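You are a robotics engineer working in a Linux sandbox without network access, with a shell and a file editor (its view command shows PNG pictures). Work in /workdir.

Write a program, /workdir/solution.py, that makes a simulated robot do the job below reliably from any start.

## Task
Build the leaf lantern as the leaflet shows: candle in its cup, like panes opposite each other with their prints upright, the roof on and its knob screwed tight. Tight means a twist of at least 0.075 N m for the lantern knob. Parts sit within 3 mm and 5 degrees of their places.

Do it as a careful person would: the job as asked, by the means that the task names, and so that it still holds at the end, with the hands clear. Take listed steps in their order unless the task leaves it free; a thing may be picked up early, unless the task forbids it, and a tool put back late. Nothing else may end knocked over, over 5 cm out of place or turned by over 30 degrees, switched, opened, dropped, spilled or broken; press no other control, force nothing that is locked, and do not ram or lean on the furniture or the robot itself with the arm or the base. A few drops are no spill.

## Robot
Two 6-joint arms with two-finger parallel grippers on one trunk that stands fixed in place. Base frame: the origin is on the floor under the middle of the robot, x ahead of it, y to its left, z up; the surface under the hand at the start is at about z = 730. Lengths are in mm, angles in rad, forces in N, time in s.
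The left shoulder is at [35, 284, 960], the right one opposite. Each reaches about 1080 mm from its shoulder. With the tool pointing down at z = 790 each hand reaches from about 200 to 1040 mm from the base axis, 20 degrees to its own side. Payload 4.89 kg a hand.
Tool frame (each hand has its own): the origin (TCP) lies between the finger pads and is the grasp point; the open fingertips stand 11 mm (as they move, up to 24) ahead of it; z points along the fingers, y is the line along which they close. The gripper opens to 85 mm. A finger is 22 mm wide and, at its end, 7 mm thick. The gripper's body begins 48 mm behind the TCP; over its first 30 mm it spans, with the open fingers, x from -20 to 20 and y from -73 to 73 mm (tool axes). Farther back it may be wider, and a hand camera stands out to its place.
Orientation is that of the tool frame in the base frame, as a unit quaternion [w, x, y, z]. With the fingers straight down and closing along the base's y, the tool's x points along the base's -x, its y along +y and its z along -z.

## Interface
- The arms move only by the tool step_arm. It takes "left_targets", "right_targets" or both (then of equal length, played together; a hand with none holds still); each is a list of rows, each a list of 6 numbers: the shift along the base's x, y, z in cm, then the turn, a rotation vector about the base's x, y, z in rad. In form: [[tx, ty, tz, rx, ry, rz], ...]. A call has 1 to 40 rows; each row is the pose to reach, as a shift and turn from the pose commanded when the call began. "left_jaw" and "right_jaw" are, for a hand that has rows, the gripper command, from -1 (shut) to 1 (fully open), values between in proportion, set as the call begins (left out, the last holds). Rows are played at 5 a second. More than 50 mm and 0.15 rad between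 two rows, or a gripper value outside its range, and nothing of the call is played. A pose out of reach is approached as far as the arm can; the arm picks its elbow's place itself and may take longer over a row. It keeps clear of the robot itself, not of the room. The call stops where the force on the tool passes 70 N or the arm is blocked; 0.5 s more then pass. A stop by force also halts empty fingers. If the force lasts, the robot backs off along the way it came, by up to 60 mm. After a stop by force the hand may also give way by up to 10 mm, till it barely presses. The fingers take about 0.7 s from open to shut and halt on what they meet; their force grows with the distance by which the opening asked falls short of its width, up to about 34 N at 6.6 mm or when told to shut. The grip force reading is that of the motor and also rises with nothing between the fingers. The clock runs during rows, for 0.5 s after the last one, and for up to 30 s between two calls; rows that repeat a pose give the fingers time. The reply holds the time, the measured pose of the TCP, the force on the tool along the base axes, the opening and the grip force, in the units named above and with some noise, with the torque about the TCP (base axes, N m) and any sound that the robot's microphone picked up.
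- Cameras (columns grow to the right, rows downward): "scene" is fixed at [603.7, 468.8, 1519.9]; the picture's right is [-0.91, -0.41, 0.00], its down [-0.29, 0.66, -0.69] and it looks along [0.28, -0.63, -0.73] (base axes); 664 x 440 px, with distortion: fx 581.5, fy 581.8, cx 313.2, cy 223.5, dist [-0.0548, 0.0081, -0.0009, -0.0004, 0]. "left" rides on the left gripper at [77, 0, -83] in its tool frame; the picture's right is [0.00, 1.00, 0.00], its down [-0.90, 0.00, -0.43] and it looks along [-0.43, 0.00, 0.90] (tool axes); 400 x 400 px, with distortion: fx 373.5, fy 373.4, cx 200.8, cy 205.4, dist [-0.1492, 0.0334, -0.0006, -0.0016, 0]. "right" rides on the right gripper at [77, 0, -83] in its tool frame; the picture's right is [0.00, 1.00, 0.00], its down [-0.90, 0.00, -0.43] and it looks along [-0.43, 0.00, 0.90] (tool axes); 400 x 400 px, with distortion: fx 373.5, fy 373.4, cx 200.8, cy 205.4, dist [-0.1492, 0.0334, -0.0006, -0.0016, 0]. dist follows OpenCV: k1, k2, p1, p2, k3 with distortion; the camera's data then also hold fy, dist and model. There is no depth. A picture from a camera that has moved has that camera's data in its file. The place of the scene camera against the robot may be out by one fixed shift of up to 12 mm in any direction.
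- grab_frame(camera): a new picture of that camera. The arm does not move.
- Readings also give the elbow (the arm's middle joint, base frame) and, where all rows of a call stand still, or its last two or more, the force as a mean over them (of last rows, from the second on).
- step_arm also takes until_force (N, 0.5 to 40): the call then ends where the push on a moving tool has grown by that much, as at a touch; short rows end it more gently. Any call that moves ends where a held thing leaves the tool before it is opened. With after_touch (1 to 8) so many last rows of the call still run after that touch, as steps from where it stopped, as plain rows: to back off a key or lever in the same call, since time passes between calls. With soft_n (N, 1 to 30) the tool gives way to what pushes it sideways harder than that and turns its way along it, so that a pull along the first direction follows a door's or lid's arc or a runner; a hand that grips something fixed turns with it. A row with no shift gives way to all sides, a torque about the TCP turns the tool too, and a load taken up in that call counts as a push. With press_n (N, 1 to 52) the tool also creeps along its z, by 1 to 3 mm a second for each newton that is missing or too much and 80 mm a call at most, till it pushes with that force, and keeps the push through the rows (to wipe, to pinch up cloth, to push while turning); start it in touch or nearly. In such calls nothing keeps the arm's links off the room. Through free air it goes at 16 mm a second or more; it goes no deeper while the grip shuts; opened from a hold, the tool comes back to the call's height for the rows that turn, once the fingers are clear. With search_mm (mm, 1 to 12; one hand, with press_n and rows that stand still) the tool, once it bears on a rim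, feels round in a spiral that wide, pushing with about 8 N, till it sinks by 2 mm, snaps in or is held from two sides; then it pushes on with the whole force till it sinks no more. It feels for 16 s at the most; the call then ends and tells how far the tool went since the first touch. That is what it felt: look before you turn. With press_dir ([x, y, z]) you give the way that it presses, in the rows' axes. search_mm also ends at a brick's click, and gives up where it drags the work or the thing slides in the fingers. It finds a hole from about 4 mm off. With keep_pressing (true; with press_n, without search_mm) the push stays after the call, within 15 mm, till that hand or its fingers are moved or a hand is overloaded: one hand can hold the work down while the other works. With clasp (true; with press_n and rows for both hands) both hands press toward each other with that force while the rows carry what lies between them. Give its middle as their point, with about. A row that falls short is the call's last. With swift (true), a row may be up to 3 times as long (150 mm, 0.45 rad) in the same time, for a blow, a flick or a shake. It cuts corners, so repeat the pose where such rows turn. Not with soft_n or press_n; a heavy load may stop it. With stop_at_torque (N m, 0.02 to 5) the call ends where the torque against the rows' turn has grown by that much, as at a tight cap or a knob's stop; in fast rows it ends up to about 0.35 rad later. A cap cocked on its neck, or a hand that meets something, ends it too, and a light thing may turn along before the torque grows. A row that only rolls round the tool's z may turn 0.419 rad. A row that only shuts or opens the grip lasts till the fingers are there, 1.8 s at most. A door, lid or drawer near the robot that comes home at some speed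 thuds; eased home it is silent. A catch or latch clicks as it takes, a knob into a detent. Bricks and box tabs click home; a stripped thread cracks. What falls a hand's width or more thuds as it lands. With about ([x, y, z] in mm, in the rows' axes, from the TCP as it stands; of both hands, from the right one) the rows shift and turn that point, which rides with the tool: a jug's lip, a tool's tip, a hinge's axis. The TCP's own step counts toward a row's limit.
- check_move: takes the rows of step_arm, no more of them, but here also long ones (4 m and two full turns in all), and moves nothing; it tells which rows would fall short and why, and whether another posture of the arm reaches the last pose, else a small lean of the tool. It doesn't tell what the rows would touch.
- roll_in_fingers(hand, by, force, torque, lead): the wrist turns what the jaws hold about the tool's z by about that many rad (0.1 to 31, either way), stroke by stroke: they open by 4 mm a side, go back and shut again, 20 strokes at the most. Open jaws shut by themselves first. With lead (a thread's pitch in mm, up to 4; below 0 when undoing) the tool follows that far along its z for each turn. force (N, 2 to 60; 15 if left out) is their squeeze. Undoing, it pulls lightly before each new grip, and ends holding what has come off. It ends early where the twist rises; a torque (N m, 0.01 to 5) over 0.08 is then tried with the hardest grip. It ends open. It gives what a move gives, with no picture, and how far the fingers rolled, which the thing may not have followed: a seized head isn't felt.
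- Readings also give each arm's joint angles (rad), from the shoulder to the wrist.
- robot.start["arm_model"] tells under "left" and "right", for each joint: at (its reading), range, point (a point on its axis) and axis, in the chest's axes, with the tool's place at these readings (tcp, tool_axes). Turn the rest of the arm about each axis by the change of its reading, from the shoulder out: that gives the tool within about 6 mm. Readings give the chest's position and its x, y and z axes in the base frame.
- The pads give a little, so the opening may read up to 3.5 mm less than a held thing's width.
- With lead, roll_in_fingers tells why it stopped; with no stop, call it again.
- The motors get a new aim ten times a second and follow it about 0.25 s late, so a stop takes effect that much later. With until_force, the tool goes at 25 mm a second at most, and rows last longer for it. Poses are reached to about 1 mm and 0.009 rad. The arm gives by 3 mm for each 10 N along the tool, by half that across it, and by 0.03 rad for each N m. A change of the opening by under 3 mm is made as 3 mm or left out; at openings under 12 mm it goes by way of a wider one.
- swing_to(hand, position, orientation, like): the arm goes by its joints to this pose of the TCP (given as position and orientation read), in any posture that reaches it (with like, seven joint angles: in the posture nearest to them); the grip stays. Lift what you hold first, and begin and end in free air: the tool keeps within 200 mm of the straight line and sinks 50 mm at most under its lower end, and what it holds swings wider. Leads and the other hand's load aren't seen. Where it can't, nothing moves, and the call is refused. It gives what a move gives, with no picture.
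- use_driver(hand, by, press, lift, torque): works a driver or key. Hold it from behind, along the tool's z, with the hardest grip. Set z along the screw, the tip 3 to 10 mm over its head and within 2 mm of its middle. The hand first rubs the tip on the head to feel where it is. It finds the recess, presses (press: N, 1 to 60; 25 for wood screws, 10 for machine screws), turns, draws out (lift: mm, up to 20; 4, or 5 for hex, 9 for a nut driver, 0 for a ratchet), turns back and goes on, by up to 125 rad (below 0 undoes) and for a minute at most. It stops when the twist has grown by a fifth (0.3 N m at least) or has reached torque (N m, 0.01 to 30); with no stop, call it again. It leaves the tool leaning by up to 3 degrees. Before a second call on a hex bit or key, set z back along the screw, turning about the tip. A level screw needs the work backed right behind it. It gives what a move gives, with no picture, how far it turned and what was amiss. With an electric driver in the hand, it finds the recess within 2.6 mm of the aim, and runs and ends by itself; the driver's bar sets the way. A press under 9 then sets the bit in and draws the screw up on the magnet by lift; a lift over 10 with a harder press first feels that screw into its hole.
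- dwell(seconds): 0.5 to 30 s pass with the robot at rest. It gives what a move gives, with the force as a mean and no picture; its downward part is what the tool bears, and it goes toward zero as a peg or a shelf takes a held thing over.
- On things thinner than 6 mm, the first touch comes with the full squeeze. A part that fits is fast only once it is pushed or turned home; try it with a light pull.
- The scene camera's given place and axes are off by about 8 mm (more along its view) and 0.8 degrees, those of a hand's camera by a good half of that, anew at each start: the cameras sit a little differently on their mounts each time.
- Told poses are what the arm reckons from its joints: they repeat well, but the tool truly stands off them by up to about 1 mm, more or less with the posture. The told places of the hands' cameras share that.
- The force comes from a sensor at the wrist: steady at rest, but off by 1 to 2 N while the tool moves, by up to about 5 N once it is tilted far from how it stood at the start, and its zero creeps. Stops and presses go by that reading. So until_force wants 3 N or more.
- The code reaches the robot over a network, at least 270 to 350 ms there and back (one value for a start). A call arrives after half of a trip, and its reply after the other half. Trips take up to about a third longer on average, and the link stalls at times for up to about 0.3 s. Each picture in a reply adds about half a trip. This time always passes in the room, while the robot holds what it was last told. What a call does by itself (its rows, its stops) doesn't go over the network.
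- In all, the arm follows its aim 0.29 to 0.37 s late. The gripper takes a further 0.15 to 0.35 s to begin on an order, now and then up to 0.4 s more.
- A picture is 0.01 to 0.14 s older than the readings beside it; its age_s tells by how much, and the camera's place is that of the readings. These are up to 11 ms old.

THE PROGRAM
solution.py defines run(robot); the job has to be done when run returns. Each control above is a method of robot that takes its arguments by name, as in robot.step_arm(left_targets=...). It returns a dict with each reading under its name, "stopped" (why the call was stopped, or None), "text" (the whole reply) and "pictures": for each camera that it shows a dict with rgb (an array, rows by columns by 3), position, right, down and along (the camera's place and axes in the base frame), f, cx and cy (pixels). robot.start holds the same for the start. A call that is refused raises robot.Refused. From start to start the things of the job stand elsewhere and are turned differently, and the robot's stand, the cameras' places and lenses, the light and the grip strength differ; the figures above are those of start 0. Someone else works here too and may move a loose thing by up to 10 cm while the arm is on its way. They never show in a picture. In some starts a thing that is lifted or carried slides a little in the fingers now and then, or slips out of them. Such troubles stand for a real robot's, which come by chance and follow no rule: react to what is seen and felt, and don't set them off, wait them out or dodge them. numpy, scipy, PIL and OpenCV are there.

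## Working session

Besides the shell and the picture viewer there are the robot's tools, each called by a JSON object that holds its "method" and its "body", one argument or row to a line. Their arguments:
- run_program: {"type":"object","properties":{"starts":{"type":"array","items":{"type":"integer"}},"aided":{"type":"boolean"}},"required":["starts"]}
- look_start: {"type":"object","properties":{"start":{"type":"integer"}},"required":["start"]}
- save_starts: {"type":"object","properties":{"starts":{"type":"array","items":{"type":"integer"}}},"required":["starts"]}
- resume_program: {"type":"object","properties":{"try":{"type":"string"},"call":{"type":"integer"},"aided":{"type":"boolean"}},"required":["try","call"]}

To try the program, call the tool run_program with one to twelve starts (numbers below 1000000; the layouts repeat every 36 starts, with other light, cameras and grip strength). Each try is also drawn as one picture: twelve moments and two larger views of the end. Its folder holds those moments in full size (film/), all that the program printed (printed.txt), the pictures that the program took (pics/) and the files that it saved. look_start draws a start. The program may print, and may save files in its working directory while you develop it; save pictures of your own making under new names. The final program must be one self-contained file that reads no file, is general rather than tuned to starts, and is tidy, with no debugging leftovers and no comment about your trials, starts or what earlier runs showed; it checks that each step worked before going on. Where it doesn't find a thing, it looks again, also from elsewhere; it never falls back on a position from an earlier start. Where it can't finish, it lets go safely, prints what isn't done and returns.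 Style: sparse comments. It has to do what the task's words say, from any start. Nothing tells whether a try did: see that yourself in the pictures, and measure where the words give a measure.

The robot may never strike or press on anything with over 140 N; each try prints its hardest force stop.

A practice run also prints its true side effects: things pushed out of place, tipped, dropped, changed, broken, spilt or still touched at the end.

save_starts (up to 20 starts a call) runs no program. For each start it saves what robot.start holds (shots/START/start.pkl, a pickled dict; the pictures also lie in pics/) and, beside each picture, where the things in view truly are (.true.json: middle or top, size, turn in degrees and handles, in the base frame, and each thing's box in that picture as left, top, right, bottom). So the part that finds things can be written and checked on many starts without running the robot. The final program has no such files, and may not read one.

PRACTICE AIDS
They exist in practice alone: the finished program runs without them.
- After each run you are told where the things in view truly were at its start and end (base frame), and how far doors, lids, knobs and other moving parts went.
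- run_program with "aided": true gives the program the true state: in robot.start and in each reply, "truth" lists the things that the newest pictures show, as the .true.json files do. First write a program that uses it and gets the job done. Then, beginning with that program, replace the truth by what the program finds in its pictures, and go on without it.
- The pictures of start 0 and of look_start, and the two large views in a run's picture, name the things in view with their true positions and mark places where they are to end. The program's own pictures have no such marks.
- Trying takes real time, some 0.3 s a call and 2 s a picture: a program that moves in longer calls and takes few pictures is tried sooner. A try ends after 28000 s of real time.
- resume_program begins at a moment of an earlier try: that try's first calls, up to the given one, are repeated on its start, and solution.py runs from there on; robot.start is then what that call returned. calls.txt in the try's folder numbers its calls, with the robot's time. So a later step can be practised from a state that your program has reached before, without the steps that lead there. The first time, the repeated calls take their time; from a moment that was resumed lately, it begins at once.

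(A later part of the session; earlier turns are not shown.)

```bash
cd /workdir && cat src/a_core.py src/b_see.py
```

```text
"""Builds the leaf lantern: cup, candle, posts, panes, roof and knob, in the leaflet's order."""
import collections
import contextlib
import copy
import functools
import itertools

import cv2
import numpy as np
from scipy.ndimage import gaussian_filter, gaussian_filter1d, maximum_filter
from scipy.spatial import ConvexHull
from scipy.spatial.transform import Rotation

HANDS = {"right": -1, "left": 1}
UP = np.array([0.0, 0.0, 1.0])
TABLE = 730.0
BOARD = 11.0


class Trouble(Exception):
    """A step did not work."""


# ---------------------------------------------------------------- geometry

def vec(*values):
    return np.array(values, float)


def norm(v):
    return float(np.linalg.norm(v))


def turn(rotvec):
    return Rotation.from_rotvec(rotvec).as_matrix()


def rot_z(degrees):
    c, s = np.cos(np.radians(degrees)), np.sin(np.radians(degrees))
    return np.array([[c, -s, 0], [s, c, 0], [0, 0, 1]])


def rot_y(degrees):
    c, s = np.cos(np.radians(degrees)), np.sin(np.radians(degrees))
    return np.array([[c, 0, s], [0, 1, 0], [-s, 0, c]])


def wrap(degrees, period=360.0):
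    return (degrees + period / 2) % period - period / 2


def heading(v):
    return float(np.degrees(np.arctan2(v[1], v[0])))


def lattice(*ranges):
    return np.array(list(itertools.product(*ranges)), float)


def tool_axes(pose):
    """A pose is (x, y, z, yaw, tilt): fingers down, leaning by tilt away from the camera, then turned by yaw."""
    return rot_z(pose[3]) @ rot_y(-pose[4]) @ np.diag([-1.0, 1.0, -1.0])


def raised(pose, by):
    return pose + vec(0, 0, by, 0, 0)


def tipped(pose, pivot, by):
    new = pose + vec(0, 0, 0, 0, by)
    new[:3] = pivot + tool_axes(new) @ tool_axes(pose).T @ (pose[:3] - pivot)
    return new


def fingertip(width):
    """How far the fingertips stand ahead of the TCP at this opening."""
    return np.sqrt(57.0 ** 2 - (width / 2 - 5.7) ** 2) - 33.0


# ---------------------------------------------------------------- shapes

class Solid:
    """A convex body: its bounding planes and points along its edges."""

    def __init__(self, corners, keep=None, spacing=2.2, counts=(1, 40), creases=True):
        self.corners = corners = np.array(corners, float)
        hull = ConvexHull(corners)
        self.planes = np.unique(hull.equations.round(5), axis=0)
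        rows = []
        for i, k in itertools.product(range(len(hull.simplices)), range(3)):
            a, b = hull.equations[[i, hull.neighbors[i, k]], :3]
            if i < hull.neighbors[i, k] and a @ b < 0.9999:
                p, q = corners[np.delete(hull.simplices[i], k)]
                count = int(np.clip(round(norm(q - p) / spacing), *counts))
                rows += [(p + (q - p) * (j + 0.5) / count, (q - p) / norm(q - p), a, b) for j in range(count)]
        self.edges = np.array([row for row in rows if keep is None or keep(*row[0])]).reshape(-1, 4, 3)
        self.creases = creases

    def outline(self, eye):
        """Points, directions and inward directions of the edges that face the eye."""
        points, along, a, b = self.edges.transpose(1, 0, 2)
        front_a, front_b = ((eye - points) * a).sum(1) > 0, ((eye - points) * b).sum(1) > 0
        rim = front_a != front_b
        seen = rim | (front_a & front_b & ((a * b).sum(1) < 0.5) & self.creases)
        return points[seen], along[seen], (-(a + b) * rim[:, None])[seen]

    def hides(self, points, eye, margin):
        near = points @ self.planes[:, :3].T + self.planes[:, 3] - margin
        far = self.planes[:, :3] @ eye + self.planes[:, 3] - margin
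        share = near / np.where(near == far, 1e-9, near - far)
        enter = np.where(near > 0, np.where(far < 0, share, 9.0), 0.0).max(1)
        return enter < np.where((near <= 0) & (far > 0), share, 1.0).min(1)

    def distance(self, points):
        return (points @ self.planes[:, :3].T + self.planes[:, 3]).max(-1)


def nothing(x, y, z):
    return False


def box(half_x, half_y, low, high, **options):
    return Solid(lattice((-half_x, half_x), (-half_y, half_y), (low, high)), **options)


def lathe(profile, sides=36, **options):
    angles = np.arange(sides) * 2 * np.pi / sides
    return Solid([(r * np.cos(a), r * np.sin(a), z) for r, z in profile for a in angles], creases=False, **options)


def square_stack(profile, **options):
    return Solid([(i * r, j * r, z) for r, z in profile for i in (-1, 1) for j in (-1, 1)], **options)


def post_solids():
    rib = [(1.9, 9, 0), (1.9, 9, 106), (3.4, 8, 110)]
    outer = lambda x, y, z: z > 109.9 or (max(abs(x), abs(y)) > 8.9 and not 0.1 < z < 20 and z < 105.9)
    ribs = [Solid([(i * a, j * b, z) for *ends, z in rib for a in ends for b in ends], outer, 1.2, (3, 12))
            for i in (-1, 1) for j in (-1, 1)]
    return ribs + [box(5, 5, 0, 110, keep=lambda x, y, z: z > 109.9, spacing=1.2)]


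SHAPES = {
    "base": [box(66, 66, 0, 26)],
    "cup": [lathe([(22.8, 0), (23.6, 18.5), (22.2, 20.5)])],
    "candle": [lathe([(18.4, 0), (19.9, 2.3), (19.9, 45), (19.1, 47.8)]), lathe([(3, 47), (3, 63)], 8, keep=nothing)],
    "post": post_solids(),
    "pane": [box(42.2, 1.5, 0, 87.7, counts=(4, 24))],
    "post rack": [box(30, 30, 0, 18, keep=nothing)],
    "pane rack": [box(38, 26, 0, 18, keep=nothing)],
    "roof": [square_stack([(66, 0), (66, 10), (18, 35)]), box(15, 15, 35, 52, keep=lambda x, y, z: z > 40),
             lathe([(3.1, 52), (3.1, 61), (2, 62)], 16, spacing=1.0)],
    "knob": [lathe([(12.4, 12), (12.5, 22.5), (6.9, 26.4), (2.5, 28)], 12, spacing=1.5),
             lathe([(7.8, 0), (7.9, 12)], 24, spacing=1.5)],
}
GOLD = np.array([[0.5], [0.5], [-1.5]], np.float32)
TINTS = {"cup": GOLD, "knob": GOLD}
TONES = {
    "board": ((0.0, 0.0, -0.1), (0.08, 0.09, 0.4)),
    "base": ((-0.17, 0.30, -0.22), (0.07, 0.07, 0.4)),
    "roof": ((-0.35, 0.18, -0.66), (0.09, 0.10, 0.4)),
    "cup": ((0.10, -0.65, -0.3), (0.20, 0.25, 0.9)),
    "knob": ((0.05, -0.55, -0.15), (0.20, 0.25, 0.9)),
    "candle": ((-0.09, 0.19, 0.25), (0.09, 0.09, 0.3)),
    "pane": ((-0.09, 0.19, 0.20), (0.09, 0.09, 0.3)),
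    "post": ((0.13, -0.10, -0.85), (0.05, 0.28, 0.55)),
    "flame": ((0.10, -0.45, 0.0), (0.12, 0.2, 0.5)),
}
LOOKALIKES = {"cup": "knob", "knob": "cup", "candle": "pane", "pane": "candle", "post": "pane"}
SECTIONS = {"base": [25], "roof": [9], "cup": [15], "knob": [18], "candle": [46], "post": [25, 45, 65, 85, 105],
            "pane": [87]}
END_MARKS = {"candle": ("flame", [54]), "cup": ("cup", [4])}
SYMMETRY = {"base": 90, "roof": 90, "cup": 0, "knob": 30, "candle": 0, "post": 90, "pane": 180}


class Part:
    """A thing with its pose; the origin is the middle of its foot. spot is its x, y and turn on the base."""

    def __init__(self, kind, pos, axes=None, solids=None):
        self.kind, self.pos, self.spot = kind, np.array(pos, float), None
        self.axes = np.eye(3) if axes is None else axes
        self.solids = solids or SHAPES[kind]

    def world(self, points):
        return self.pos + np.asarray(points) @ self.axes.T

    def local(self, points):
        return (np.asarray(points) - self.pos) @ self.axes

    @property
    def yaw(self):
        return heading(self.axes[:, 0])

    @property
    def lean(self):
        return float(np.degrees(np.arccos(np.clip(self.axes[2, 2], -1, 1))))

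    @property
    def corners(self):
        """The corners of its solids, in its own frame."""
        return np.concatenate([solid.corners for solid in self.solids])

    @property
    def middle(self):
        return self.world((0, 0, self.corners[:, 2].max() / 2))

    def at(self, pos, axes):
        twin = copy.copy(self)
        twin.pos, twin.axes = pos, axes
        return twin

    def flipped(self):
        """The part turned end for end where it lies."""
        return self.at(self.world((0, 0, self.solids[0].corners[:, 2].max())), self.axes @ rot_y(180))

    def distance(self, points):
        return np.min([solid.distance(self.local(points)) for solid in self.solids], axis=0)

    def hides(self, points, eye, margin):
        return np.any([s.hides(self.local(points), self.local(eye), margin) for s in self.solids], axis=0)


def finger_solids(width):
    tip, half = fingertip(width), width / 2
    profile = [(11, half, tip), (11, half + 7, tip), (11, half + 13, tip - 6), (14, half + 20, tip - 36),
               (14, half + 31, tip - 48), (14, half, tip - 48)]
    return [Solid([(i * x, side * y, z) for x, y, z in profile for i in (-1, 1)], keep=nothing)
            for side in (-1, 1)]


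GRIPPER = [box(20, 66, -80, -48, keep=nothing), lathe([(48, -280), (42, -80)], 8, keep=nothing),
           Solid(lattice((30, 100), (-16, 16), (-118, -76)), keep=nothing)]


# ---------------------------------------------------------------- pictures

def rise(kind, change):
    """How strongly a change of colour speaks for a step onto a part of this kind."""
    if kind in TINTS:
        return (change @ TINTS[kind])[..., 0].clip(0)
    return np.sqrt(np.einsum("...i,...i", change, change))


class View:
    """A picture and its camera; mount holds the camera's measured shift and turn against its told place."""

    def __init__(self, picture, mount, bias):
        self.rgb = picture["rgb"].astype(np.float32)
        u, _, vt = np.linalg.svd(np.array([picture["right"], picture["down"], picture["along"]], float).T)
        self.told, self.told_axes = picture["position"] + bias, u @ vt
        self.focal = vec(picture["f"], picture.get("fy", picture["f"]))
        self.middle = vec(picture["cx"], picture["cy"])
        self.dist = np.array(picture.get("dist", np.zeros(5)), float)
        self.size = vec(*self.rgb.shape[1::-1])
        self.mount, self.blinds = mount, []

    @property
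    def eye(self):
        return self.told + self.told_axes @ self.mount[:3]

    def sight_axes(self, point):
        """Axes whose z runs from the point to the camera."""
        return Rotation.align_vectors([self.eye - point], [UP])[0].as_matrix()

    def project(self, points):
        c = (points - self.eye) @ self.told_axes @ turn(self.mount[3:])
        x, y = np.moveaxis(np.clip(c[..., :2] / np.maximum(c[..., 2:], 1.0), -1.2, 1.2), -1, 0)
        k1, k2, p1, p2, k3 = self.dist
        r = x * x + y * y
        gain = 1 + r * (k1 + r * (k2 + r * k3))
        bent = x * gain + 2 * p1 * x * y + p2 * (r + 2 * x * x), y * gain + p1 * (r + 2 * y * y) + 2 * p2 * x * y
        return np.stack(bent, -1) * self.focal + self.middle

    def shows(self, points, others=(), border=5):
        pixels = self.project(points)
        seen = ((pixels > border) & (pixels < self.size - 1 - border)).all(-1)
        for other in [*others, *self.blinds]:
            seen &= ~other.hides(points, self.eye, 1.2)
        return seen

    def sample(self, image, pixels, border=cv2.BORDER_REPLICATE):
        flat = pixels.reshape(-1, 2).astype(np.float32)
        count = len(flat)
        flat = np.pad(flat, ((0, -count % 512 or 512), (0, 0))).reshape(-1, 512, 2)
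        values = cv2.remap(image, flat, None, cv2.INTER_LINEAR, borderMode=border)
        return values.reshape(-1, *image.shape[2:])[:count].reshape(*pixels.shape[:-1], *image.shape[2:])

    def plan(self, image, points):
        """The image's values at these points of the room; nothing outside the picture."""
        return self.sample(image, self.project(points), cv2.BORDER_CONSTANT)

    def outline(self, part, scene):
        """The part's visible edge points (in its own frame), their pixels, normals and inward signs."""
        eye, rows = part.local(self.eye), []
        depth = 2 if part.kind in TINTS else 1  # brass shows no edge against brass behind it either
        for solid in part.solids:
            edges = np.stack(solid.outline(eye), 1)
            for other in part.solids:
                if other is not solid:
                    edges = edges[~other.hides(eye + depth * (edges[:, 0] - eye), eye, -0.1)]
            rows.append(edges)
        edges = np.concatenate(rows)
        edges = edges[self.shows(part.world(edges[:, 0]), [p for p in scene if p is not part])]
        pixels = self.project(part.world(edges[:, 0]))
        along = self.project(part.world(edges[:, 0] + 0.1 * edges[:, 1])) - pixels
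        normals = along[:, ::-1] * [1, -1] / np.maximum(np.linalg.norm(along, axis=1), 1e-9)[:, None]
        inward = np.sign(((self.project(part.world(edges[:, 0] + 0.1 * edges[:, 2])) - pixels) * normals).sum(1))
        return edges[:, 0], pixels, normals * np.where(inward < 0, -1, 1)[:, None], inward != 0

    def trace(self, part, scene, reach):
        """Looks across each visible edge of the part for the step in colour that belongs to it."""
        points, pixels, normals, _ = self.outline(part, scene)
        tangents = normals[:, ::-1] * [1, -1]
        steps = np.arange(-reach - 3, reach + 3.01, 0.25)
        spots = pixels[:, None, None] + steps[:, None, None] * normals[:, None, None] \
            + vec(-1.5, -0.5, 0.5, 1.5)[:, None] * tangents[:, None, None]
        slope = rise(part.kind, 4 * gaussian_filter1d(self.sample(self.rgb, spots).mean(2), 2.6, 1, 1))
        peak = (slope > np.roll(slope, 1, 1)) & (slope >= np.roll(slope, -1, 1)) & (abs(steps) <= reach)
        merit = peak * np.sqrt(slope) * np.exp(-(steps / reach) ** 2)
        best, rows = np.clip(merit.argmax(1), 1, len(steps) - 2), np.arange(len(points))
        a, b, c = (slope[rows, best + k] for k in (-1, 0, 1))
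        offsets = steps[best] + 0.125 * np.clip((a - c) / np.minimum(a - 2 * b + c, -1e-6), -1, 1)
        weights = peak[rows, best] * b ** 2 / (b ** 2 + 5.0 ** 2)
        gaps = pixels[:, None] - pixels
        across, along = abs((gaps * normals[:, None]).sum(2)), abs((gaps * tangents[:, None]).sum(2))
        crowded = ((across > 0.7) & (across < 3.5) & (along < 3) & (abs(normals @ normals.T) > 0.95)).any(1)
        return points, pixels + offsets[:, None] * normals, normals, weights * np.where(crowded, 0.2, 1.0)

    def support(self, part, scene):
        """The share of the part's outline that the picture bears out, and how many points tell."""
        points, found, normals, weights = self.trace(part, scene, 2.5)
        miss = abs(((self.project(part.world(points)) - found) * normals).sum(1))
        return float(((miss < 1.2) & (weights > 0.05)).sum() / max(len(points), 1)), len(points)

    def gradients(self):
        smooth = cv2.GaussianBlur(self.rgb, (0, 0), 0.8)
        return [cv2.Sobel(smooth, -1, *order, scale=1 / 8) for order in ((1, 0), (0, 1))]

    def tones(self):
        """Redness, blueness and lightness, each against the wooden board's."""
        r, g, b = np.log(cv2.GaussianBlur(self.rgb, (0, 0), 0.7) + 8).transpose(2, 0, 1)
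        tones = np.stack([r - g, b - g, g], 2)
        wood = (abs(b - g + 0.33) < 0.22) & (abs(r - g - 0.1) < 0.15)
        if not wood.any():
            return tones
        return tones - np.median(tones[wood & (g >= np.median(g[wood]) - 0.2)], 0)

    def likeness(self, kind):
        middle, spread = np.float32(TONES[kind])
        tones = self.tones.copy()
        tones[..., 0] += 0.55 * tones[..., 1] * (kind == "post")  # tells its ruddy wood from the rack's in any shade
        glare = (self.rgb.min(2) > 245) & (kind in ("candle", "pane"))
        return np.maximum(np.exp(-0.5 * (((tones - middle) / spread) ** 2).sum(2)), glare)

    def free(self, covers):
        """1 where the covers leave the picture free, else 0."""
        mask = np.ones(self.rgb.shape[:2], np.float32)
        for cover in covers:
            for solid in cover.solids:
                cv2.fillConvexPoly(mask, cv2.convexHull(np.int32(self.project(cover.world(solid.corners)))), 0)
        return mask

    def evidence(self, kind, covers):
        """For each pixel, its weighted likeness to this kind and its weight; covers may hide or mimic the part."""
        like = np.sqrt(self.likeness(kind))
        mimics = [cover for cover in covers if cover.kind in (kind, LOOKALIKES.get(kind))]
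        weight = self.free(mimics + self.blinds) * np.maximum(self.free(covers), like)
        return np.dstack([like * weight, weight])

    def match(self, part, scene, moves, pivot):
        """For each (shift, turn) of the part, the summed evidence for its outline, and the count of points."""
        points, pixels, normals, _ = (a[::2] for a in self.outline(part, scene))
        points = part.world(points)
        flow = [self.project(points + step) - pixels for step in np.eye(3)]
        flow += [100 * (self.project(points + np.cross(step, points - pivot)) - pixels) for step in np.eye(3) / 100]
        nx, ny = normals.T[:, :, None].astype(np.float32)
        sums = []
        for batch in np.array_split(moves, len(moves) // 1000 + 1):
            gx, gy = (self.sample(image, pixels + np.tensordot(batch, flow, 1)) for image in self.gradients)
            across, along = gx * nx + gy * ny, gx * ny - gy * nx
            edge = (rise(part.kind, across) - 0.35 * (rise(part.kind, along) + rise(part.kind, -along))).clip(0)
            sums.append((edge / (edge + 8)).sum(1))
        return np.concatenate(sums), len(points)


def solve(sights, marks, move, sigma, x, reach):
    """One robust least-squares step on the unknowns x, which move() applies and whose spread is sigma."""
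    def misses(values):
        move(values)
        return np.concatenate([((view.project(part.world(points)) - found) * normals).sum(1)
                               for (view, part), (points, found, normals, _) in zip(sights, marks)])

    weights, miss, change = np.concatenate([mark[3] for mark in marks]), misses(x), np.zeros(len(x))
    slopes = np.array([(misses(x + step) - miss) * 100 for step in np.diag(sigma / 100)]).T
    for softness in reach / vec(2, 3, 4, 4):
        w = weights / (1 + ((miss + slopes @ change) / softness) ** 2)
        change = np.linalg.solve(slopes.T * w @ slopes + np.eye(len(x)), -slopes.T @ (w * miss) - x / sigma)
    move(x + change * sigma)
    return x + change * sigma


def fit(part, views, scene, spans, sigma, frame=np.eye(3), pivot=None, trials=16000):
    """Searches within spans, then lays the part's outline on the pictures' edges; gives the share borne out.

    spans and sigma hold three shifts in mm and three turns in degrees, in the axes of frame.
    """
    start, start_axes = part.pos.copy(), part.axes.copy()
    pivot = start if pivot is None else pivot
    units = np.kron(np.diag([1, np.pi / 180]), frame.T)

    def move(values):
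        step = values @ units
        part.pos, part.axes = pivot + step[:3] + turn(step[3:]) @ (start - pivot), turn(step[3:]) @ start_axes

    pixel = min(norm(view.eye - part.pos) / view.focal[0] for view in views)
    size = abs(part.corners).max()
    steps = 1.5 * pixel * np.repeat([1, np.degrees(1 / size)], 3)
    while np.prod(2 * np.ceil(spans / steps) + 1) > trials:
        steps *= 1.05
    grid = lattice(*(np.arange(-n, n + 1) for n in np.ceil(spans / steps))) * steps
    sums, counts = zip(*(view.match(part, scene, grid @ units, pivot) for view in views))
    merit = sum(sums) / max(sum(counts), 1) - 0.03 * ((grid / np.maximum(spans, 1e-6)) ** 2).sum(1)
    x, sights = grid[merit.argmax()], [(view, part) for view in views]
    for reach in (3.5, 2.5, 2.0):
        move(x)
        x = solve(sights, [view.trace(part, scene, reach) for view in views], move, sigma + 1e-6, x, reach)
    shares, counts = np.transpose([view.support(part, scene) for view in views])
    return float(shares @ counts / max(counts.sum(), 20))


def calibrate(base, views):
    """Finds the camera's mount and the base's pose from pictures of the base taken all round it."""
    marks, mount, start, start_axes = [], views[0].mount, base.pos.copy(), base.axes.copy()
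    for view in views:
        seen = Part("base", start, start_axes)
        fit(seen, [view], [], vec(12, 12, 14, 0, 0, 3), vec(9, 9, 9, 1, 1, 3), view.sight_axes(start))
        marks.append(view.trace(seen, [], 2.0))

    def move(values):
        mount[:], base.pos, base.axes = values[:6], start + values[6:9], rot_z(values[9]) @ start_axes

    x = np.r_[mount, np.zeros(4)]
    for reach in (60.0, 15.0, 5.0, 2.0, 2.0):
        x = solve([(view, base) for view in views], marks, move, vec(4, 4, 7, 0.007, 0.007, 0.007, 9, 9, 1.5, 5), x, reach)
    return min(view.support(base, [])[0] for view in views)


CELL = 1.5
GROUND = np.stack(np.meshgrid(np.arange(520, 1080, CELL), np.arange(-600, 600, CELL), 0.0, indexing="ij"), -1)[:, :, 0]


def agreement(views, kind, plane, heights, covers=()):
    """How well the pictures agree on this kind's colour at the points of a level plane, for each height."""
    images = [view.evidence(kind, covers) for view in views]
    totals = (sum(view.plan(image, plane + z * UP) for view, image in zip(views, images)) for z in heights)
    return np.array([(total[..., 0] / np.maximum(total[..., 1], min(len(views), 2))) ** 2 for total in totals])


def board_outline(views, z, inside):
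    """The outline of the wooden board that lies under the given point."""
    wood = np.max([agreement([view], "board", GROUND, [z])[0] for view in views], 0) > 0.4
    patches = cv2.findContours(cv2.morphologyEx(np.uint8(wood), cv2.MORPH_OPEN, np.ones((5, 5))),
                               cv2.RETR_EXTERNAL, cv2.CHAIN_APPROX_SIMPLE)[0]
    if not patches:
        raise Trouble("the board was not found")
    patch = max(patches, key=cv2.contourArea)[:, 0]
    return cv2.convexHull(np.float32([*GROUND[patch[:, 1], patch[:, 0], :2], *inside]))


def sweep(views, model, layers, yaws):
    """Where the pictures show a patch of the model's colour and shape: (score, part) pairs, best first.

    The model stands at x = y = 0; layers are the heights at which its sections are compared.
    """
    plans = agreement(views, model.kind, GROUND, layers)
    reach = int((abs(model.corners[:, :2]).max() * 1.42 + 14) / CELL)
    spots = lattice(*[np.arange(-reach, reach + 1) * CELL] * 2, [0])
    scores = []
    for yaw in yaws:
        gaps = np.array([model.distance(spots @ rot_z(yaw) + z * UP).reshape(2 * reach + 1, -1) for z in layers])
        ring = abs(gaps.min(0) - 9) < 3
        inside = sum(cv2.filter2D(plan, -1, (gap < 0) / (gap < 0).sum()) for plan, gap in zip(plans, gaps))
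        scores.append(inside / len(layers) - cv2.filter2D(plans[-1], -1, ring / ring.sum()))
    best, turns = np.max(scores, 0), np.argmax(scores, 0)
    peaks = sorted(zip(*np.nonzero((best == maximum_filter(best, 15)) & (best > 0.2))), key=lambda k: -best[k])
    return [(best[k], Part(model.kind, GROUND[k] + rot_z(yaws[turns[k]]) @ model.pos,
                           rot_z(yaws[turns[k]]) @ model.axes)) for k in peaks]


def glimpses(views, kind, covers, terrain):
    """Where the pictures show this kind's colour resting on something, however the part lies; best first."""
    plane, heights = GROUND[::2, ::2], np.arange(TABLE + 10, TABLE + 220, 6)
    volume = agreement(views, kind, plane, heights, covers)
    size = np.clip(np.sort(np.ptp(Part(kind, UP).corners, axis=0))[1] / 4, 5, 18) / (2 * CELL)
    volume = gaussian_filter(volume, (1, size, size)) - gaussian_filter(volume, (1, 3.5 * size, 3.5 * size))
    rest = heights[:, None, None] - terrain.under(plane, 20)
    volume *= (rest < 45) & (heights[:, None, None] > terrain.under(plane, 0) - 90)
    peaks = np.argwhere((volume == maximum_filter(volume, (25, 21, 21))) & (volume > 0.03))
    return [plane[i, j] + heights[k] * UP for k, i, j in sorted(peaks, key=lambda peak: -volume[tuple(peak)])]


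def postures(views, kind, covers, spot, terrain):
    """Ways in which a part may lie near the spot, flat on the terrain or propped up, each filling its colour as seen."""
    step, random = 2.5, np.random.default_rng(0)
    span = np.arange(-110, 111, step)
    plane = (spot * (1, 1, 0) + lattice(span, span, [0])).reshape(len(span), -1, 3)
    volume = agreement(views, kind, plane, spot[2] + span, covers)
    volume[spot[2] + span < terrain.heights.min()] = -1
    model = Part(kind, np.zeros(3))
    points = random.uniform(model.corners.min(0) - 9, model.corners.max(0) + 9, (9000, 3))
    gaps, points = model.distance(points), points - model.middle
    inner, halo = points[(gaps < 0) & (gaps > -6)][:150], points[abs(gaps - 6) < 2][:150]
    skin = 0.96 * np.concatenate([inner, model.corners - model.middle])

    def spread_out(samples, middles, turns):
        return middles[:, None] + samples @ turns.transpose(0, 2, 1)

    def colour(points):
        cells = np.rint((points - spot - span[0]) / step).astype(int).clip(0, len(span) - 1)
        return volume[cells[..., 2], cells[..., 0], cells[..., 1]]

    leans = (35, 90, 150 if kind == "knob" else 80)
    for lean, yaw in [(0, 0), (0, 45), (5, 0), (180, 0), *itertools.product(leans, range(0, 360, 60))]:
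        middle, axes, flat = spot, rot_z(yaw) @ rot_y(lean), lean in (0, 90, 150, 180)
        for spread in 0.8 ** np.arange(14):
            noise = random.normal(size=(2, 200, 3)) * spread * (np.arange(200) > 0)[:, None]
            middles, turns = middle + 18 * noise[0], turn(0.4 * noise[1] * (UP if flat else 1)) @ axes
            if flat:
                points = spread_out(skin, middles, turns)
                middles[:, 2] += (terrain.under(points, 0) - points[..., 2]).max(1)
            filled, spilt = (colour(spread_out(samples, middles, turns)) for samples in (inner, halo))
            best = (filled.mean(1) - 0.6 * spilt.clip(0).mean(1)).argmax()
            middle, axes = middles[best], turns[best]
        yield Part(kind, middle - axes @ model.middle, axes)
```

```bash
cd /workdir && cat src/c_arm.py src/d_scout.py
```

```text
# ---------------------------------------------------------------- arms

CAMERA_AT = vec(77, 0, -83)
CAMERA_AXES = rot_y(-25.5) @ rot_z(90)
SLIDE = 18.0


def shell(radius, count=10):
    angles = np.arange(count) * 2 * np.pi / count
    return np.c_[radius * np.cos(angles), radius * np.sin(angles), np.zeros(count)]


BOWL = np.concatenate([shell(np.sin(a), n) - np.cos(a) * UP for a, n in ((0, 1), (0.5, 6), (1.0, 10), (1.5, 12))])
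HAND_POINTS = np.concatenate([
    lattice((-20, 0, 20), np.arange(-66, 67, 12), (-62, -80)),
    lattice((-18, 0, 18), np.arange(-36, 37, 12), [-48]),
    lattice((-53, -40), (-17, 0, 17), (-80, -100, -120)),
    lattice((58, 72, 86, 100), (-15, 0, 15), (-77, -97, -117)),
    lattice((30, 45), (-6, 6), [-100]),
    *(shell(radius, 16) - depth * UP for radius, depth in ((38, 90), (40, 115), (40, 140), (45, 165), (45, 190)))])


class Arm:
    def __init__(self, robot, name):
        self.robot, self.name, self.side = robot, name, HANDS[name]
        model = robot.start["arm_model"][name]
        point = np.array(model["point"]) + robot.start["chest position"]
        side = np.array(model["axis"][1])
        self.shoulder, self.offset = point[0], (point[6] - point[0]) @ side
        self.upper, self.fore = (norm(np.cross(point[b] - point[a], side)) for a, b in ((1, 3), (3, 4)))
        tcp = np.array(model["tcp"]) + robot.start["chest position"]
        self.hand_length, self.wrist_length = (abs((tcp - point[5]) @ model["axis"][k]) for k in (6, 5))
        self.mount, self.bias, self.skew = np.zeros(6), np.zeros(3), np.zeros(6)
        self.pose, self.load, self.hold = np.zeros(5), None, None
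        self.read(robot.start)
        self.rebase()

    def read(self, reply):
        self.reply = reply
        w, x, y, z = reply[self.name + "_orientation"]
        self.pos = reply[self.name + "_position"] + self.skew[:3] + self.bias
        self.axes = turn(self.skew[3:]) @ Rotation.from_quat([x, y, z, w]).as_matrix()
        self.force = np.array(reply.get(self.name + "_mean force", reply[self.name + "_contact_force"]), float)
        self.width = reply[self.name + "_grip_width"]
        yaw = self.pose[3] + wrap(heading(self.axes[:, 1]) - 90.0 - self.pose[3])
        self.pose = np.r_[self.pos, yaw, np.degrees(np.arctan2(-self.axes[2, 0], -self.axes[2, 2]))]
        if self.load:
            self.load.pos, self.load.axes = self.pos + self.axes @ self.hold[0], self.axes @ self.hold[1]

    def rebase(self):
        self.aim = self.pose.copy()
        self.origin = self.pos.copy(), self.axes.copy()

    def take(self, part):
        """Notes how the part now sits in the hand."""
        self.load, self.hold = part, ((part.pos - self.pos) @ self.axes, self.axes.T @ part.axes)

    def look(self):
        """Takes a picture, and keeps the tool's readings in step with the camera's."""
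        view = View(self.robot.grab_frame(camera=self.name)["pictures"][self.name], self.mount, self.bias)
        axes = view.told_axes @ CAMERA_AXES.T
        hand = Part("hand", view.told - axes @ CAMERA_AT, axes, finger_solids(self.width))
        self.skew += 0.5 * np.r_[hand.pos - self.pos, Rotation.from_matrix(axes @ self.axes.T).as_rotvec()]
        self.read(self.reply)
        view.blinds = [hand]
        return view

    def links(self, pose):
        """The reach to spare in mm, the arm's heading, and the places of its three wrist joints."""
        along = tool_axes(pose)[:, 2]
        wrist = pose[:3] - along * self.hand_length
        out = (wrist - self.shoulder)[:2]
        angle = heading(out) - np.degrees(np.arcsin(np.clip(self.offset / norm(out), -1, 1)))
        side = rot_z(angle)[:, 1]
        link = np.cross(along, side)
        inner = wrist - link / norm(link) * self.wrist_length
        joints = np.array([wrist, inner, inner - side * self.offset])
        return self.upper + self.fore - norm(joints[2] - self.shoulder), angle, joints

    def slack(self, pose):
        """The reach to spare in mm; below zero also where the last joint would run out of turn."""
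        spare, angle, joints = self.links(pose)
        roll = angle - pose[3] + wrap(heading((joints[1] - joints[0]) @ tool_axes(pose) * (1, -1, 1)) + pose[3] - angle)
        return spare if abs(roll) < 160 else -100.0

    def body(self, pose, width, load=()):
        """Points on the hand, the wrist and the load (given in the tool's frame) at this pose."""
        tip, half = fingertip(width), width / 2
        steps = ((0, 0), (7, 0), (13, 6), (0, 14), (13, 14), (0, 28), (15, 28), (21, 38), (31, 48))
        fingers = [(x, side * (half + out), tip - back) for out, back in steps for x in (-11, 0, 11) for side in (-1, 1)]
        points = np.concatenate([fingers, HAND_POINTS, np.reshape(load, (-1, 3))])
        joints = self.links(pose)[2]
        joints = np.concatenate([joints, (joints[1:] + joints[:-1]) / 2])
        return np.concatenate([pose[:3] + points @ tool_axes(pose).T, (joints[:, None] + 62 * BOWL).reshape(-1, 3)])

    def play(self, poses, jaw=None, **options):
        """Runs through the poses; tells why it stopped early, if it did."""
        for chunk in np.array_split(poses, -(-len(poses) // 40)):
            pos, axes = self.origin
            rows = [np.r_[(q[:3] - pos) / 10, Rotation.from_matrix(tool_axes(q) @ axes.T).as_rotvec()].tolist()
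                    for q in chunk]
            call = {self.name + "_targets": rows, **options}
            if jaw is not None:
                call[self.name + "_jaw"] = float(np.clip(jaw / 42.5 - 1, -1, 1))
            reply = self.robot.step_arm(**call)
            self.read(reply)
            stop = reply["stopped"] or ("out of reach" if "out of reach" in reply["text"] else None)
            if stop:
                self.rebase()
                return stop
            self.aim, self.origin = chunk[-1].copy(), (chunk[-1, :3].copy(), tool_axes(chunk[-1]))
        return None

    def follow(self, legs, jaw=None, settle=2, **options):
        """Moves the aim along (poses, mm per row) legs, with a short halt between them."""
        poses, last = [], self.aim
        for leg, step in legs:
            path = np.vstack([last, leg])
            gaps = np.diff(path, axis=0)
            cost = np.maximum(np.linalg.norm(gaps[:, :3], axis=1) / step, np.linalg.norm(gaps[:, 3:], axis=1) / 7)
            cost = np.r_[0, np.cumsum(cost + 1e-6)]
            marks = np.linspace(0, cost[-1], int(np.ceil(cost[-1])) + 1)[1:]
            last = path[-1]
            poses += [*np.transpose([np.interp(marks, cost, column) for column in path.T])] + [last] * (step > 10)
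        return self.play(np.array(poses + [last] * settle), jaw, **options)

    def travel(self, legs, **options):
        """Like follow, but from where the tool is measured to be; for free air only."""
        self.rebase()
        return self.follow(legs, **options)

    def grip(self, width):
        return self.play(np.array([self.aim] * 4), width)

    def viewpoint(self, target, distance, yaw, tilt=0.0):
        """A pose within reach from which the camera has the target a little above the picture's middle."""
        for share, lean in itertools.product((1, 0.7, 0.4, 0), np.arange(tilt, 46, 3)):
            pose = vec(0, 0, 0, share * yaw, lean)
            pose[:3] = target - tool_axes(pose) @ (CAMERA_AT + rot_y(-19.5)[:, 2] * distance)
            if self.slack(pose) > 15:
                break
        return pose


# ---------------------------------------------------------------- keeping clear

class Terrain:
    """The heights of the things on the table, seen from above."""
    CORNER, SIZE = vec(300, -800), (1000, 1600)

    def __init__(self, parts, floor):
        self.heights, self.grown = np.full(self.SIZE, floor, np.float32), {}
        bodies = [part.world(solid.corners) for part in parts for solid in part.solids]
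        for corners in sorted(bodies, key=lambda c: c[:, 2].max()):
            if corners[:, 2].max() > floor:
                outline = cv2.convexHull(np.int32(np.round(corners[:, :2] - self.CORNER))[:, ::-1].copy())
                cv2.fillConvexPoly(self.heights, outline, float(corners[:, 2].max()))

    def under(self, points, margin):
        """The greatest height within the margin of each point."""
        if margin not in self.grown:
            disc = cv2.getStructuringElement(cv2.MORPH_ELLIPSE, (2 * margin + 1, 2 * margin + 1))
            self.grown[margin] = cv2.dilate(self.heights, disc)
        cells = np.clip(np.round(points[..., :2] - self.CORNER), 0, np.subtract(self.SIZE, 1)).astype(int)
        return self.grown[margin][cells[..., 0], cells[..., 1]]

    def lack(self, points, margin):
        """How much higher the points must be to clear all that lies within the margin of them."""
        return float((self.under(points, margin) - points[:, 2]).max())

    def room(self, points):
        """The sideways room that the points have on their way straight down, up to 12 mm."""
        return next((margin for margin in (12, 8, 5, 3, 1) if self.lack(points, margin) < -1.5), 0)

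    def within_reach(self, arm, pose, width):
        """The pose, raised over what is there and drawn in till the arm reaches it."""
        pose, inward = pose.copy(), (arm.shoulder - pose[:3])[:2]
        for _ in range(30):
            pose[2] += max(self.lack(arm.body(pose, width), 10) + 12, 0)
            if arm.links(pose)[0] > 8:
                break
            pose[:2] += 6 * inward / norm(inward)
        return pose

    def route(self, arm, start, goal, width, load=()):
        """The lowest way from above one pose to above another that clears everything."""
        count = int(max(norm(goal[:2] - start[:2]) / 12, norm(goal[3:] - start[3:]) / 4, 1)) + 2
        path = np.linspace(start, goal, count)
        need = np.array([q[2] + self.lack(arm.body(q, width, load), 10) + 12 for q in path])
        need = maximum_filter(need, 3)
        need[[0, -1]] = np.maximum(need[[0, -1]], path[[0, -1], 2])
        need = (need - 18 * abs(np.arange(count)[:, None] - np.arange(count))).max(1)
        path[:, 2] = np.minimum(np.maximum.accumulate(need), np.maximum.accumulate(need[::-1])[::-1])
        return path


def bulk(part, hold):
    """Points that fill a held part, also after a slide in the fingers, in the tool's frame."""
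    points = lattice(*(np.linspace(a, b, int((b - a) / 14) + 2) for a, b in zip(part.corners.min(0), part.corners.max(0))))
    points = points[part.distance(part.world(points)) < 10]
    return hold[0] + np.concatenate([points, points - SLIDE * UP]) @ hold[1].T


def hold_at(pose, part):
    axes = tool_axes(pose)
    return (part.pos - pose[:3]) @ axes, axes.T @ part.axes


def held_at(pose, hold):
    axes = tool_axes(pose)
    return pose[:3] + axes @ hold[0], axes @ hold[1]


def pose_for(hold, foot, yaw):
    """The pose at which a held part stands upright with its foot and heading as given."""
    pose = vec(0, 0, 0, 0, np.degrees(np.arctan2(-hold[1][0, 2], -hold[1][2, 2])))
    pose[3] = yaw - heading(tool_axes(pose) @ hold[1][:, 0])
    pose[:3] = foot - tool_axes(pose) @ hold[0]
    return pose


# ---------------------------------------------------------------- finding things

KIT = {"base": 1, "roof": 1, "cup": 1, "candle": 1, "knob": 1, "post": 4, "pane": 4}
SURVEY_SPOTS = [(700, 215), (660, 60), (740, 380), (560, 240), (820, 150)]


class Scout:
    """Moves the empty hands about and keeps a model of what is on the table."""

    def __init__(self, robot):
        self.robot, self.arms = robot, [Arm(robot, name) for name in HANDS]
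        self.level, self.board, self.base = TABLE + BOARD, None, None
        self.scene, self.placed, self.watching = [], [], False
        self.fixtures = [Part("unexplored", (800, 0, TABLE), solids=[box(500, 800, 0, 125, keep=nothing)])]

    def parts(self, kind):
        return [part for part in self.scene if part.kind == kind]

    def other(self, arm):
        return self.arms[arm is self.arms[0]]

    def terrain(self, without=None, floor=-BOARD):
        return Terrain([part for part in self.fixtures + self.scene if part is not without], self.level + floor)

    def parking(self, arm):
        """Where a hand rests: aside, and while the other builds, with its camera on the lantern."""
        if self.watching:
            return arm.viewpoint(self.base.pos + 110 * UP, 540, -45 * arm.side, 40)
        return vec(520, arm.side * 430, 1050, 0, 0)

    def parked(self, arm):
        return norm(arm.pos - self.parking(arm)[:3]) < 30

    def go(self, arm, goal, jaw=None):
        """Brings a hand to a pose, or as near as is safe, over the top of everything; the other makes way first."""
        other = self.other(arm)
        if not self.parked(other):
            self.move(other, self.parking(other), 85)
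        self.move(arm, goal, jaw)

    def move(self, arm, goal, jaw=None):
        terrain, width = self.terrain(floor=55), max(arm.width, jaw or 0)
        goal = terrain.within_reach(arm, goal, width)
        path = np.array([terrain.within_reach(arm, pose, width) for pose in terrain.route(arm, arm.pose, goal, width)])
        legs = [(path[0], 25)] * bool(path[0, 2] > arm.pos[2] + 2) + [(path, 40)]
        stop = arm.travel(legs + [(goal, 20)] * bool(norm(path[-1] - goal) > 2), jaw=jaw)
        if stop and norm(arm.pos - goal[:3]) > 25:
            raise Trouble(f"the {arm.name} hand was held up on its way")

    def view_from(self, arm, pose, jaw=85):
        self.go(arm, pose, jaw)
        return arm.look()

    def survey(self, spots):
        """Pictures from high over each (x, distance from the middle line), by either hand."""
        middle = self.base.pos[1] if self.base else 0.0
        for arm in self.arms:
            for x, y in spots:
                yield self.view_from(arm, vec(x, middle + arm.side * y, self.level + 400, 0, 0 if x < 780 else 8))

    def rounds(self):
        """Ever more pictures of the whole board."""
        x, views = self.base.pos[0], []
        for spots in [(x - 70, 130), (x + 10, 230)], SURVEY_SPOTS[:3], SURVEY_SPOTS[3:]:
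            views += self.survey(spots)
            yield views

    def candidates(self, kind, views, count):
        """Parts of this kind that the pictures show standing on the board, best first."""
        period, kept = SYMMETRY[kind], []
        yaws = np.arange(0, period, 4 if kind == "pane" else 7.5) if kind in ("base", "roof", "pane") else [0]
        span, swing = {"post": (14, 45), "knob": (6, 0)}.get(kind, (6, 5 * bool(period)))
        lean = 1.5 * (kind == "pane")
        for _, part in sweep(views, Part(kind, self.level * UP), self.level + vec(*SECTIONS[kind]), yaws):
            on_board = cv2.pointPolygonTest(self.board, tuple(part.pos[:2]), True) > -3
            if len(kept) < count and on_board and not any(overlap(part, other) for other in kept + self.scene):
                top = part.world((0, 0, SECTIONS[kind][-1]))
                share = fit(part, views, self.scene, vec(span, span, 0, 0, 0, swing), vec(9, 9, 0, lean, lean, swing), pivot=top)
                kept += [part] * (share > 0.5)
        return kept

    def refine(self, part, views, span, lean=0.0, least=0.62):
        """Measures a part's place on its level anew; leaves it as it was unless the pictures bear the result out."""
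        before = part.pos, part.axes
        swing = {"knob": 15}.get(part.kind, span / 2 * bool(SYMMETRY[part.kind]))
        pivot = part.world((0, 0, SECTIONS[part.kind][-1]))
        share = fit(part, views, self.scene, vec(span, span, 0, 0, 0, swing), vec(9, 9, 0, lean, lean, swing), pivot=pivot)
        if share < least:
            part.pos, part.axes = before
        return share >= least

    def find_base(self):
        self.base = None
        for spot in SURVEY_SPOTS:
            for view in self.survey([spot]):
                self.board = board_outline([view], self.level, [])
                for part in self.candidates("base", [view], 1):
                    if view.shows(part.world(part.corners), border=-10).all():
                        self.base = part
                        return
        raise Trouble("the base was not found")

    def calibrate(self):
        """Measures how each hand's camera sits, and gives both hands the same idea of the room."""
        for arm in self.arms:
            for _ in range(3):
                top = self.base.world((0, 0, 26))
                views = [self.view_from(arm, arm.viewpoint(top, distance, arm.side * yaw, tilt)) for distance, yaw, tilt
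                         in ((330, 0, 0), (235, 70, 0), (235, -20, -15), (235, -105, 0), (270, -20, 24))]
                seen = copy.copy(self.base)
                if calibrate(seen, views) > 0.6:
                    break
                arm.mount[:] = 0
                self.find_base()
            else:
                raise Trouble(f"the {arm.name} camera could not be measured")
            if arm is self.arms[0]:
                self.base, self.level = seen, seen.pos[2]
            elif norm(self.base.pos - seen.pos) < 5:
                arm.bias += self.base.pos - seen.pos
                arm.read(arm.reply)
            else:
                self.base.pos, self.base.axes = np.r_[seen.pos[:2], self.level], seen.axes
        self.base.axes = rot_z(wrap(self.base.yaw, 90))

    def find_kit(self):
        """Finds all the parts; gives the pictures that show them."""
        for views in self.rounds():
            self.scene, self.board = [self.base], board_outline(views, self.level, [self.base.pos[:2]])
            for kind, count in list(KIT.items())[1:]:
                self.scene += self.candidates(kind, views, count)
            missing = [kind for kind, count in KIT.items() if len(self.parts(kind)) < count]
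            if not missing:
                break
        else:
            raise Trouble("not found: " + ", ".join(missing))
        self.scene += [Part(part.kind + " rack", part.pos, part.axes) for part in self.parts("post") + self.parts("pane")]
        outline = self.board[:, 0]
        slab = Solid([(x, y, z) for x, y in outline for z in (-BOARD, 0)], keep=nothing)
        self.fixtures = [Part("board", self.level * UP, solids=[slab])]
        self.fixtures += [Part("leaflet", (outline[:, 0].max() + 20 * step + 100, 0, TABLE),
                               solids=[box(100, 800, 0, 43 * step, keep=nothing)]) for step in range(1, 8)]
        self.watching = True
        return views

    def redness(self, pane, views):
        points = pane.world(lattice(np.arange(-28, 29, 2), [0], np.arange(30, 80, 2)))
        total, weight = 0.0, 1e-6
        for view in views:
            seen = points[view.shows(points, [part for part in self.scene if part is not pane])]
            facing = abs(pane.local(view.eye)[1]) / norm(view.eye - pane.pos)
            total += facing ** 2 * view.plan(view.tones[..., 0].copy(), seen).sum()
            weight += facing ** 2 * len(seen)
        return total / weight

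    def watch(self, busy):
        """The resting hand's picture of the lantern, set true against the base, and whether that stands in its place."""
        view, was = self.other(busy).look(), copy.copy(self.base)
        view.blinds.append(Part("hand", busy.pos, busy.axes, finger_solids(busy.width) + GRIPPER))
        steady = self.refine(self.base, [view], 6) and norm(self.base.pos - was.pos) < 4.5
        view.told = view.told + (was.pos - self.base.pos) * steady
        self.base.pos, self.base.axes = was.pos, was.axes
        return view, steady

    def follow(self, part, views):
        """Looks whether a loose thing has been moved, and if so, notes its new place."""
        was = copy.copy(part)
        if not self.refine(part, views, 8):
            self.scene.remove(part)
            for found in self.candidates(part.kind, views, 1):
                part.pos, part.axes = found.pos, rot_z(was.yaw + wrap(found.yaw - was.yaw, SYMMETRY[part.kind] or 1))
            self.scene.append(part)
        if norm(part.pos - was.pos) < 2.5 and abs(wrap(part.yaw - was.yaw)) < 2.5:
            part.pos, part.axes = was.pos, was.axes
            return False
        for rider in self.placed * (part is self.base):
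            rider.pos, rider.axes = part.world(was.local(rider.pos)), part.axes @ was.axes.T @ rider.axes
        return True

    def settle(self, part, views):
        """Measures a part that is free to shift and lean; gives the share of its outline that the pictures bear out."""
        spin = SYMMETRY[part.kind] > 30
        spans, sigma = vec(3, 3, 3, 4, 4, 8 * spin), vec(5, 5, 5, 8, 8, 20 * spin)
        return fit(part, views, self.scene, spans, sigma, part.axes, part.middle, 4000)

    def identify(self, kind, views, spot, guesses, covers):
        """The part of this kind that close pictures of a spot show there, if they show one."""
        terrain, ground = self.terrain(), Terrain(self.fixtures[:1], self.level - BOARD)

        def merit(part):
            share = self.settle(part, views)
            corners = part.world(part.corners)
            unsupported = max(ground.lack(corners, 0), -terrain.lack(corners, 25))
            tone, heights = END_MARKS.get(kind, (kind, SECTIONS[kind]))
            colour = agreement(views, tone, part.world([(0, 0, z) for z in heights]), [0]).mean()
            return share + 0.2 * colour - part.lean / 1500 - 0.05 * np.clip(unsupported - 1.5, 0, 5)

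        found = [copy.copy(guess) for guess in guesses if norm(guess.middle - spot) < 80]
        found += postures(views, kind, covers, spot, terrain)
        found = sorted(sorted(found, key=merit)[-8:], key=merit)[-3:]
        best = max(found + [part.flipped() for part in found if kind in ("cup", "candle", "post")], key=merit)
        return best if merit(best) > 0.75 else None

    def find_again(self, part, guesses):
        """Searches for a part that is not where it should be, however it lies now; guesses are likely poses."""
        self.scene.remove(part)
        self.watching = False
        for views, aside in zip(self.rounds(), (0, 25, -25)):
            for loose in [other for other in self.scene if KIT.get(other.kind) == 1 and other not in self.placed]:
                self.follow(loose, views)
            covers = [other for other in self.scene if other.kind in KIT and other is not self.base]
            spots = [guess.middle for guess in guesses if self.settle(copy.copy(guess), views) > 0.65]
            spots += glimpses(views, part.kind, covers, self.terrain())[:3]
            for spot in spots + [np.r_[part.pos[:2], self.terrain().under(part.pos, 20) + 15]]:
                arm = self.arms[int(spot[1] > self.base.pos[1])]
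                close = [self.view_from(arm, arm.viewpoint(spot, 260, arm.side * yaw + aside, tilt))
                         for yaw, tilt in ((70, 15), (0, 0), (-10, 35), (-100, 15))]
                found = self.identify(part.kind, close, spot, guesses, covers)
                if found:
                    part.pos, part.axes, self.watching = found.pos, found.axes, True
                    self.scene.append(part)
                    return
        raise Trouble(f"the {part.kind} was not found again")


def overlap(part, other):
    core = part.world([(0, 0, z) for z in SECTIONS[part.kind]])
    return other.kind in KIT and other.distance(core).min() < (8 if part.kind == other.kind else 0)
```

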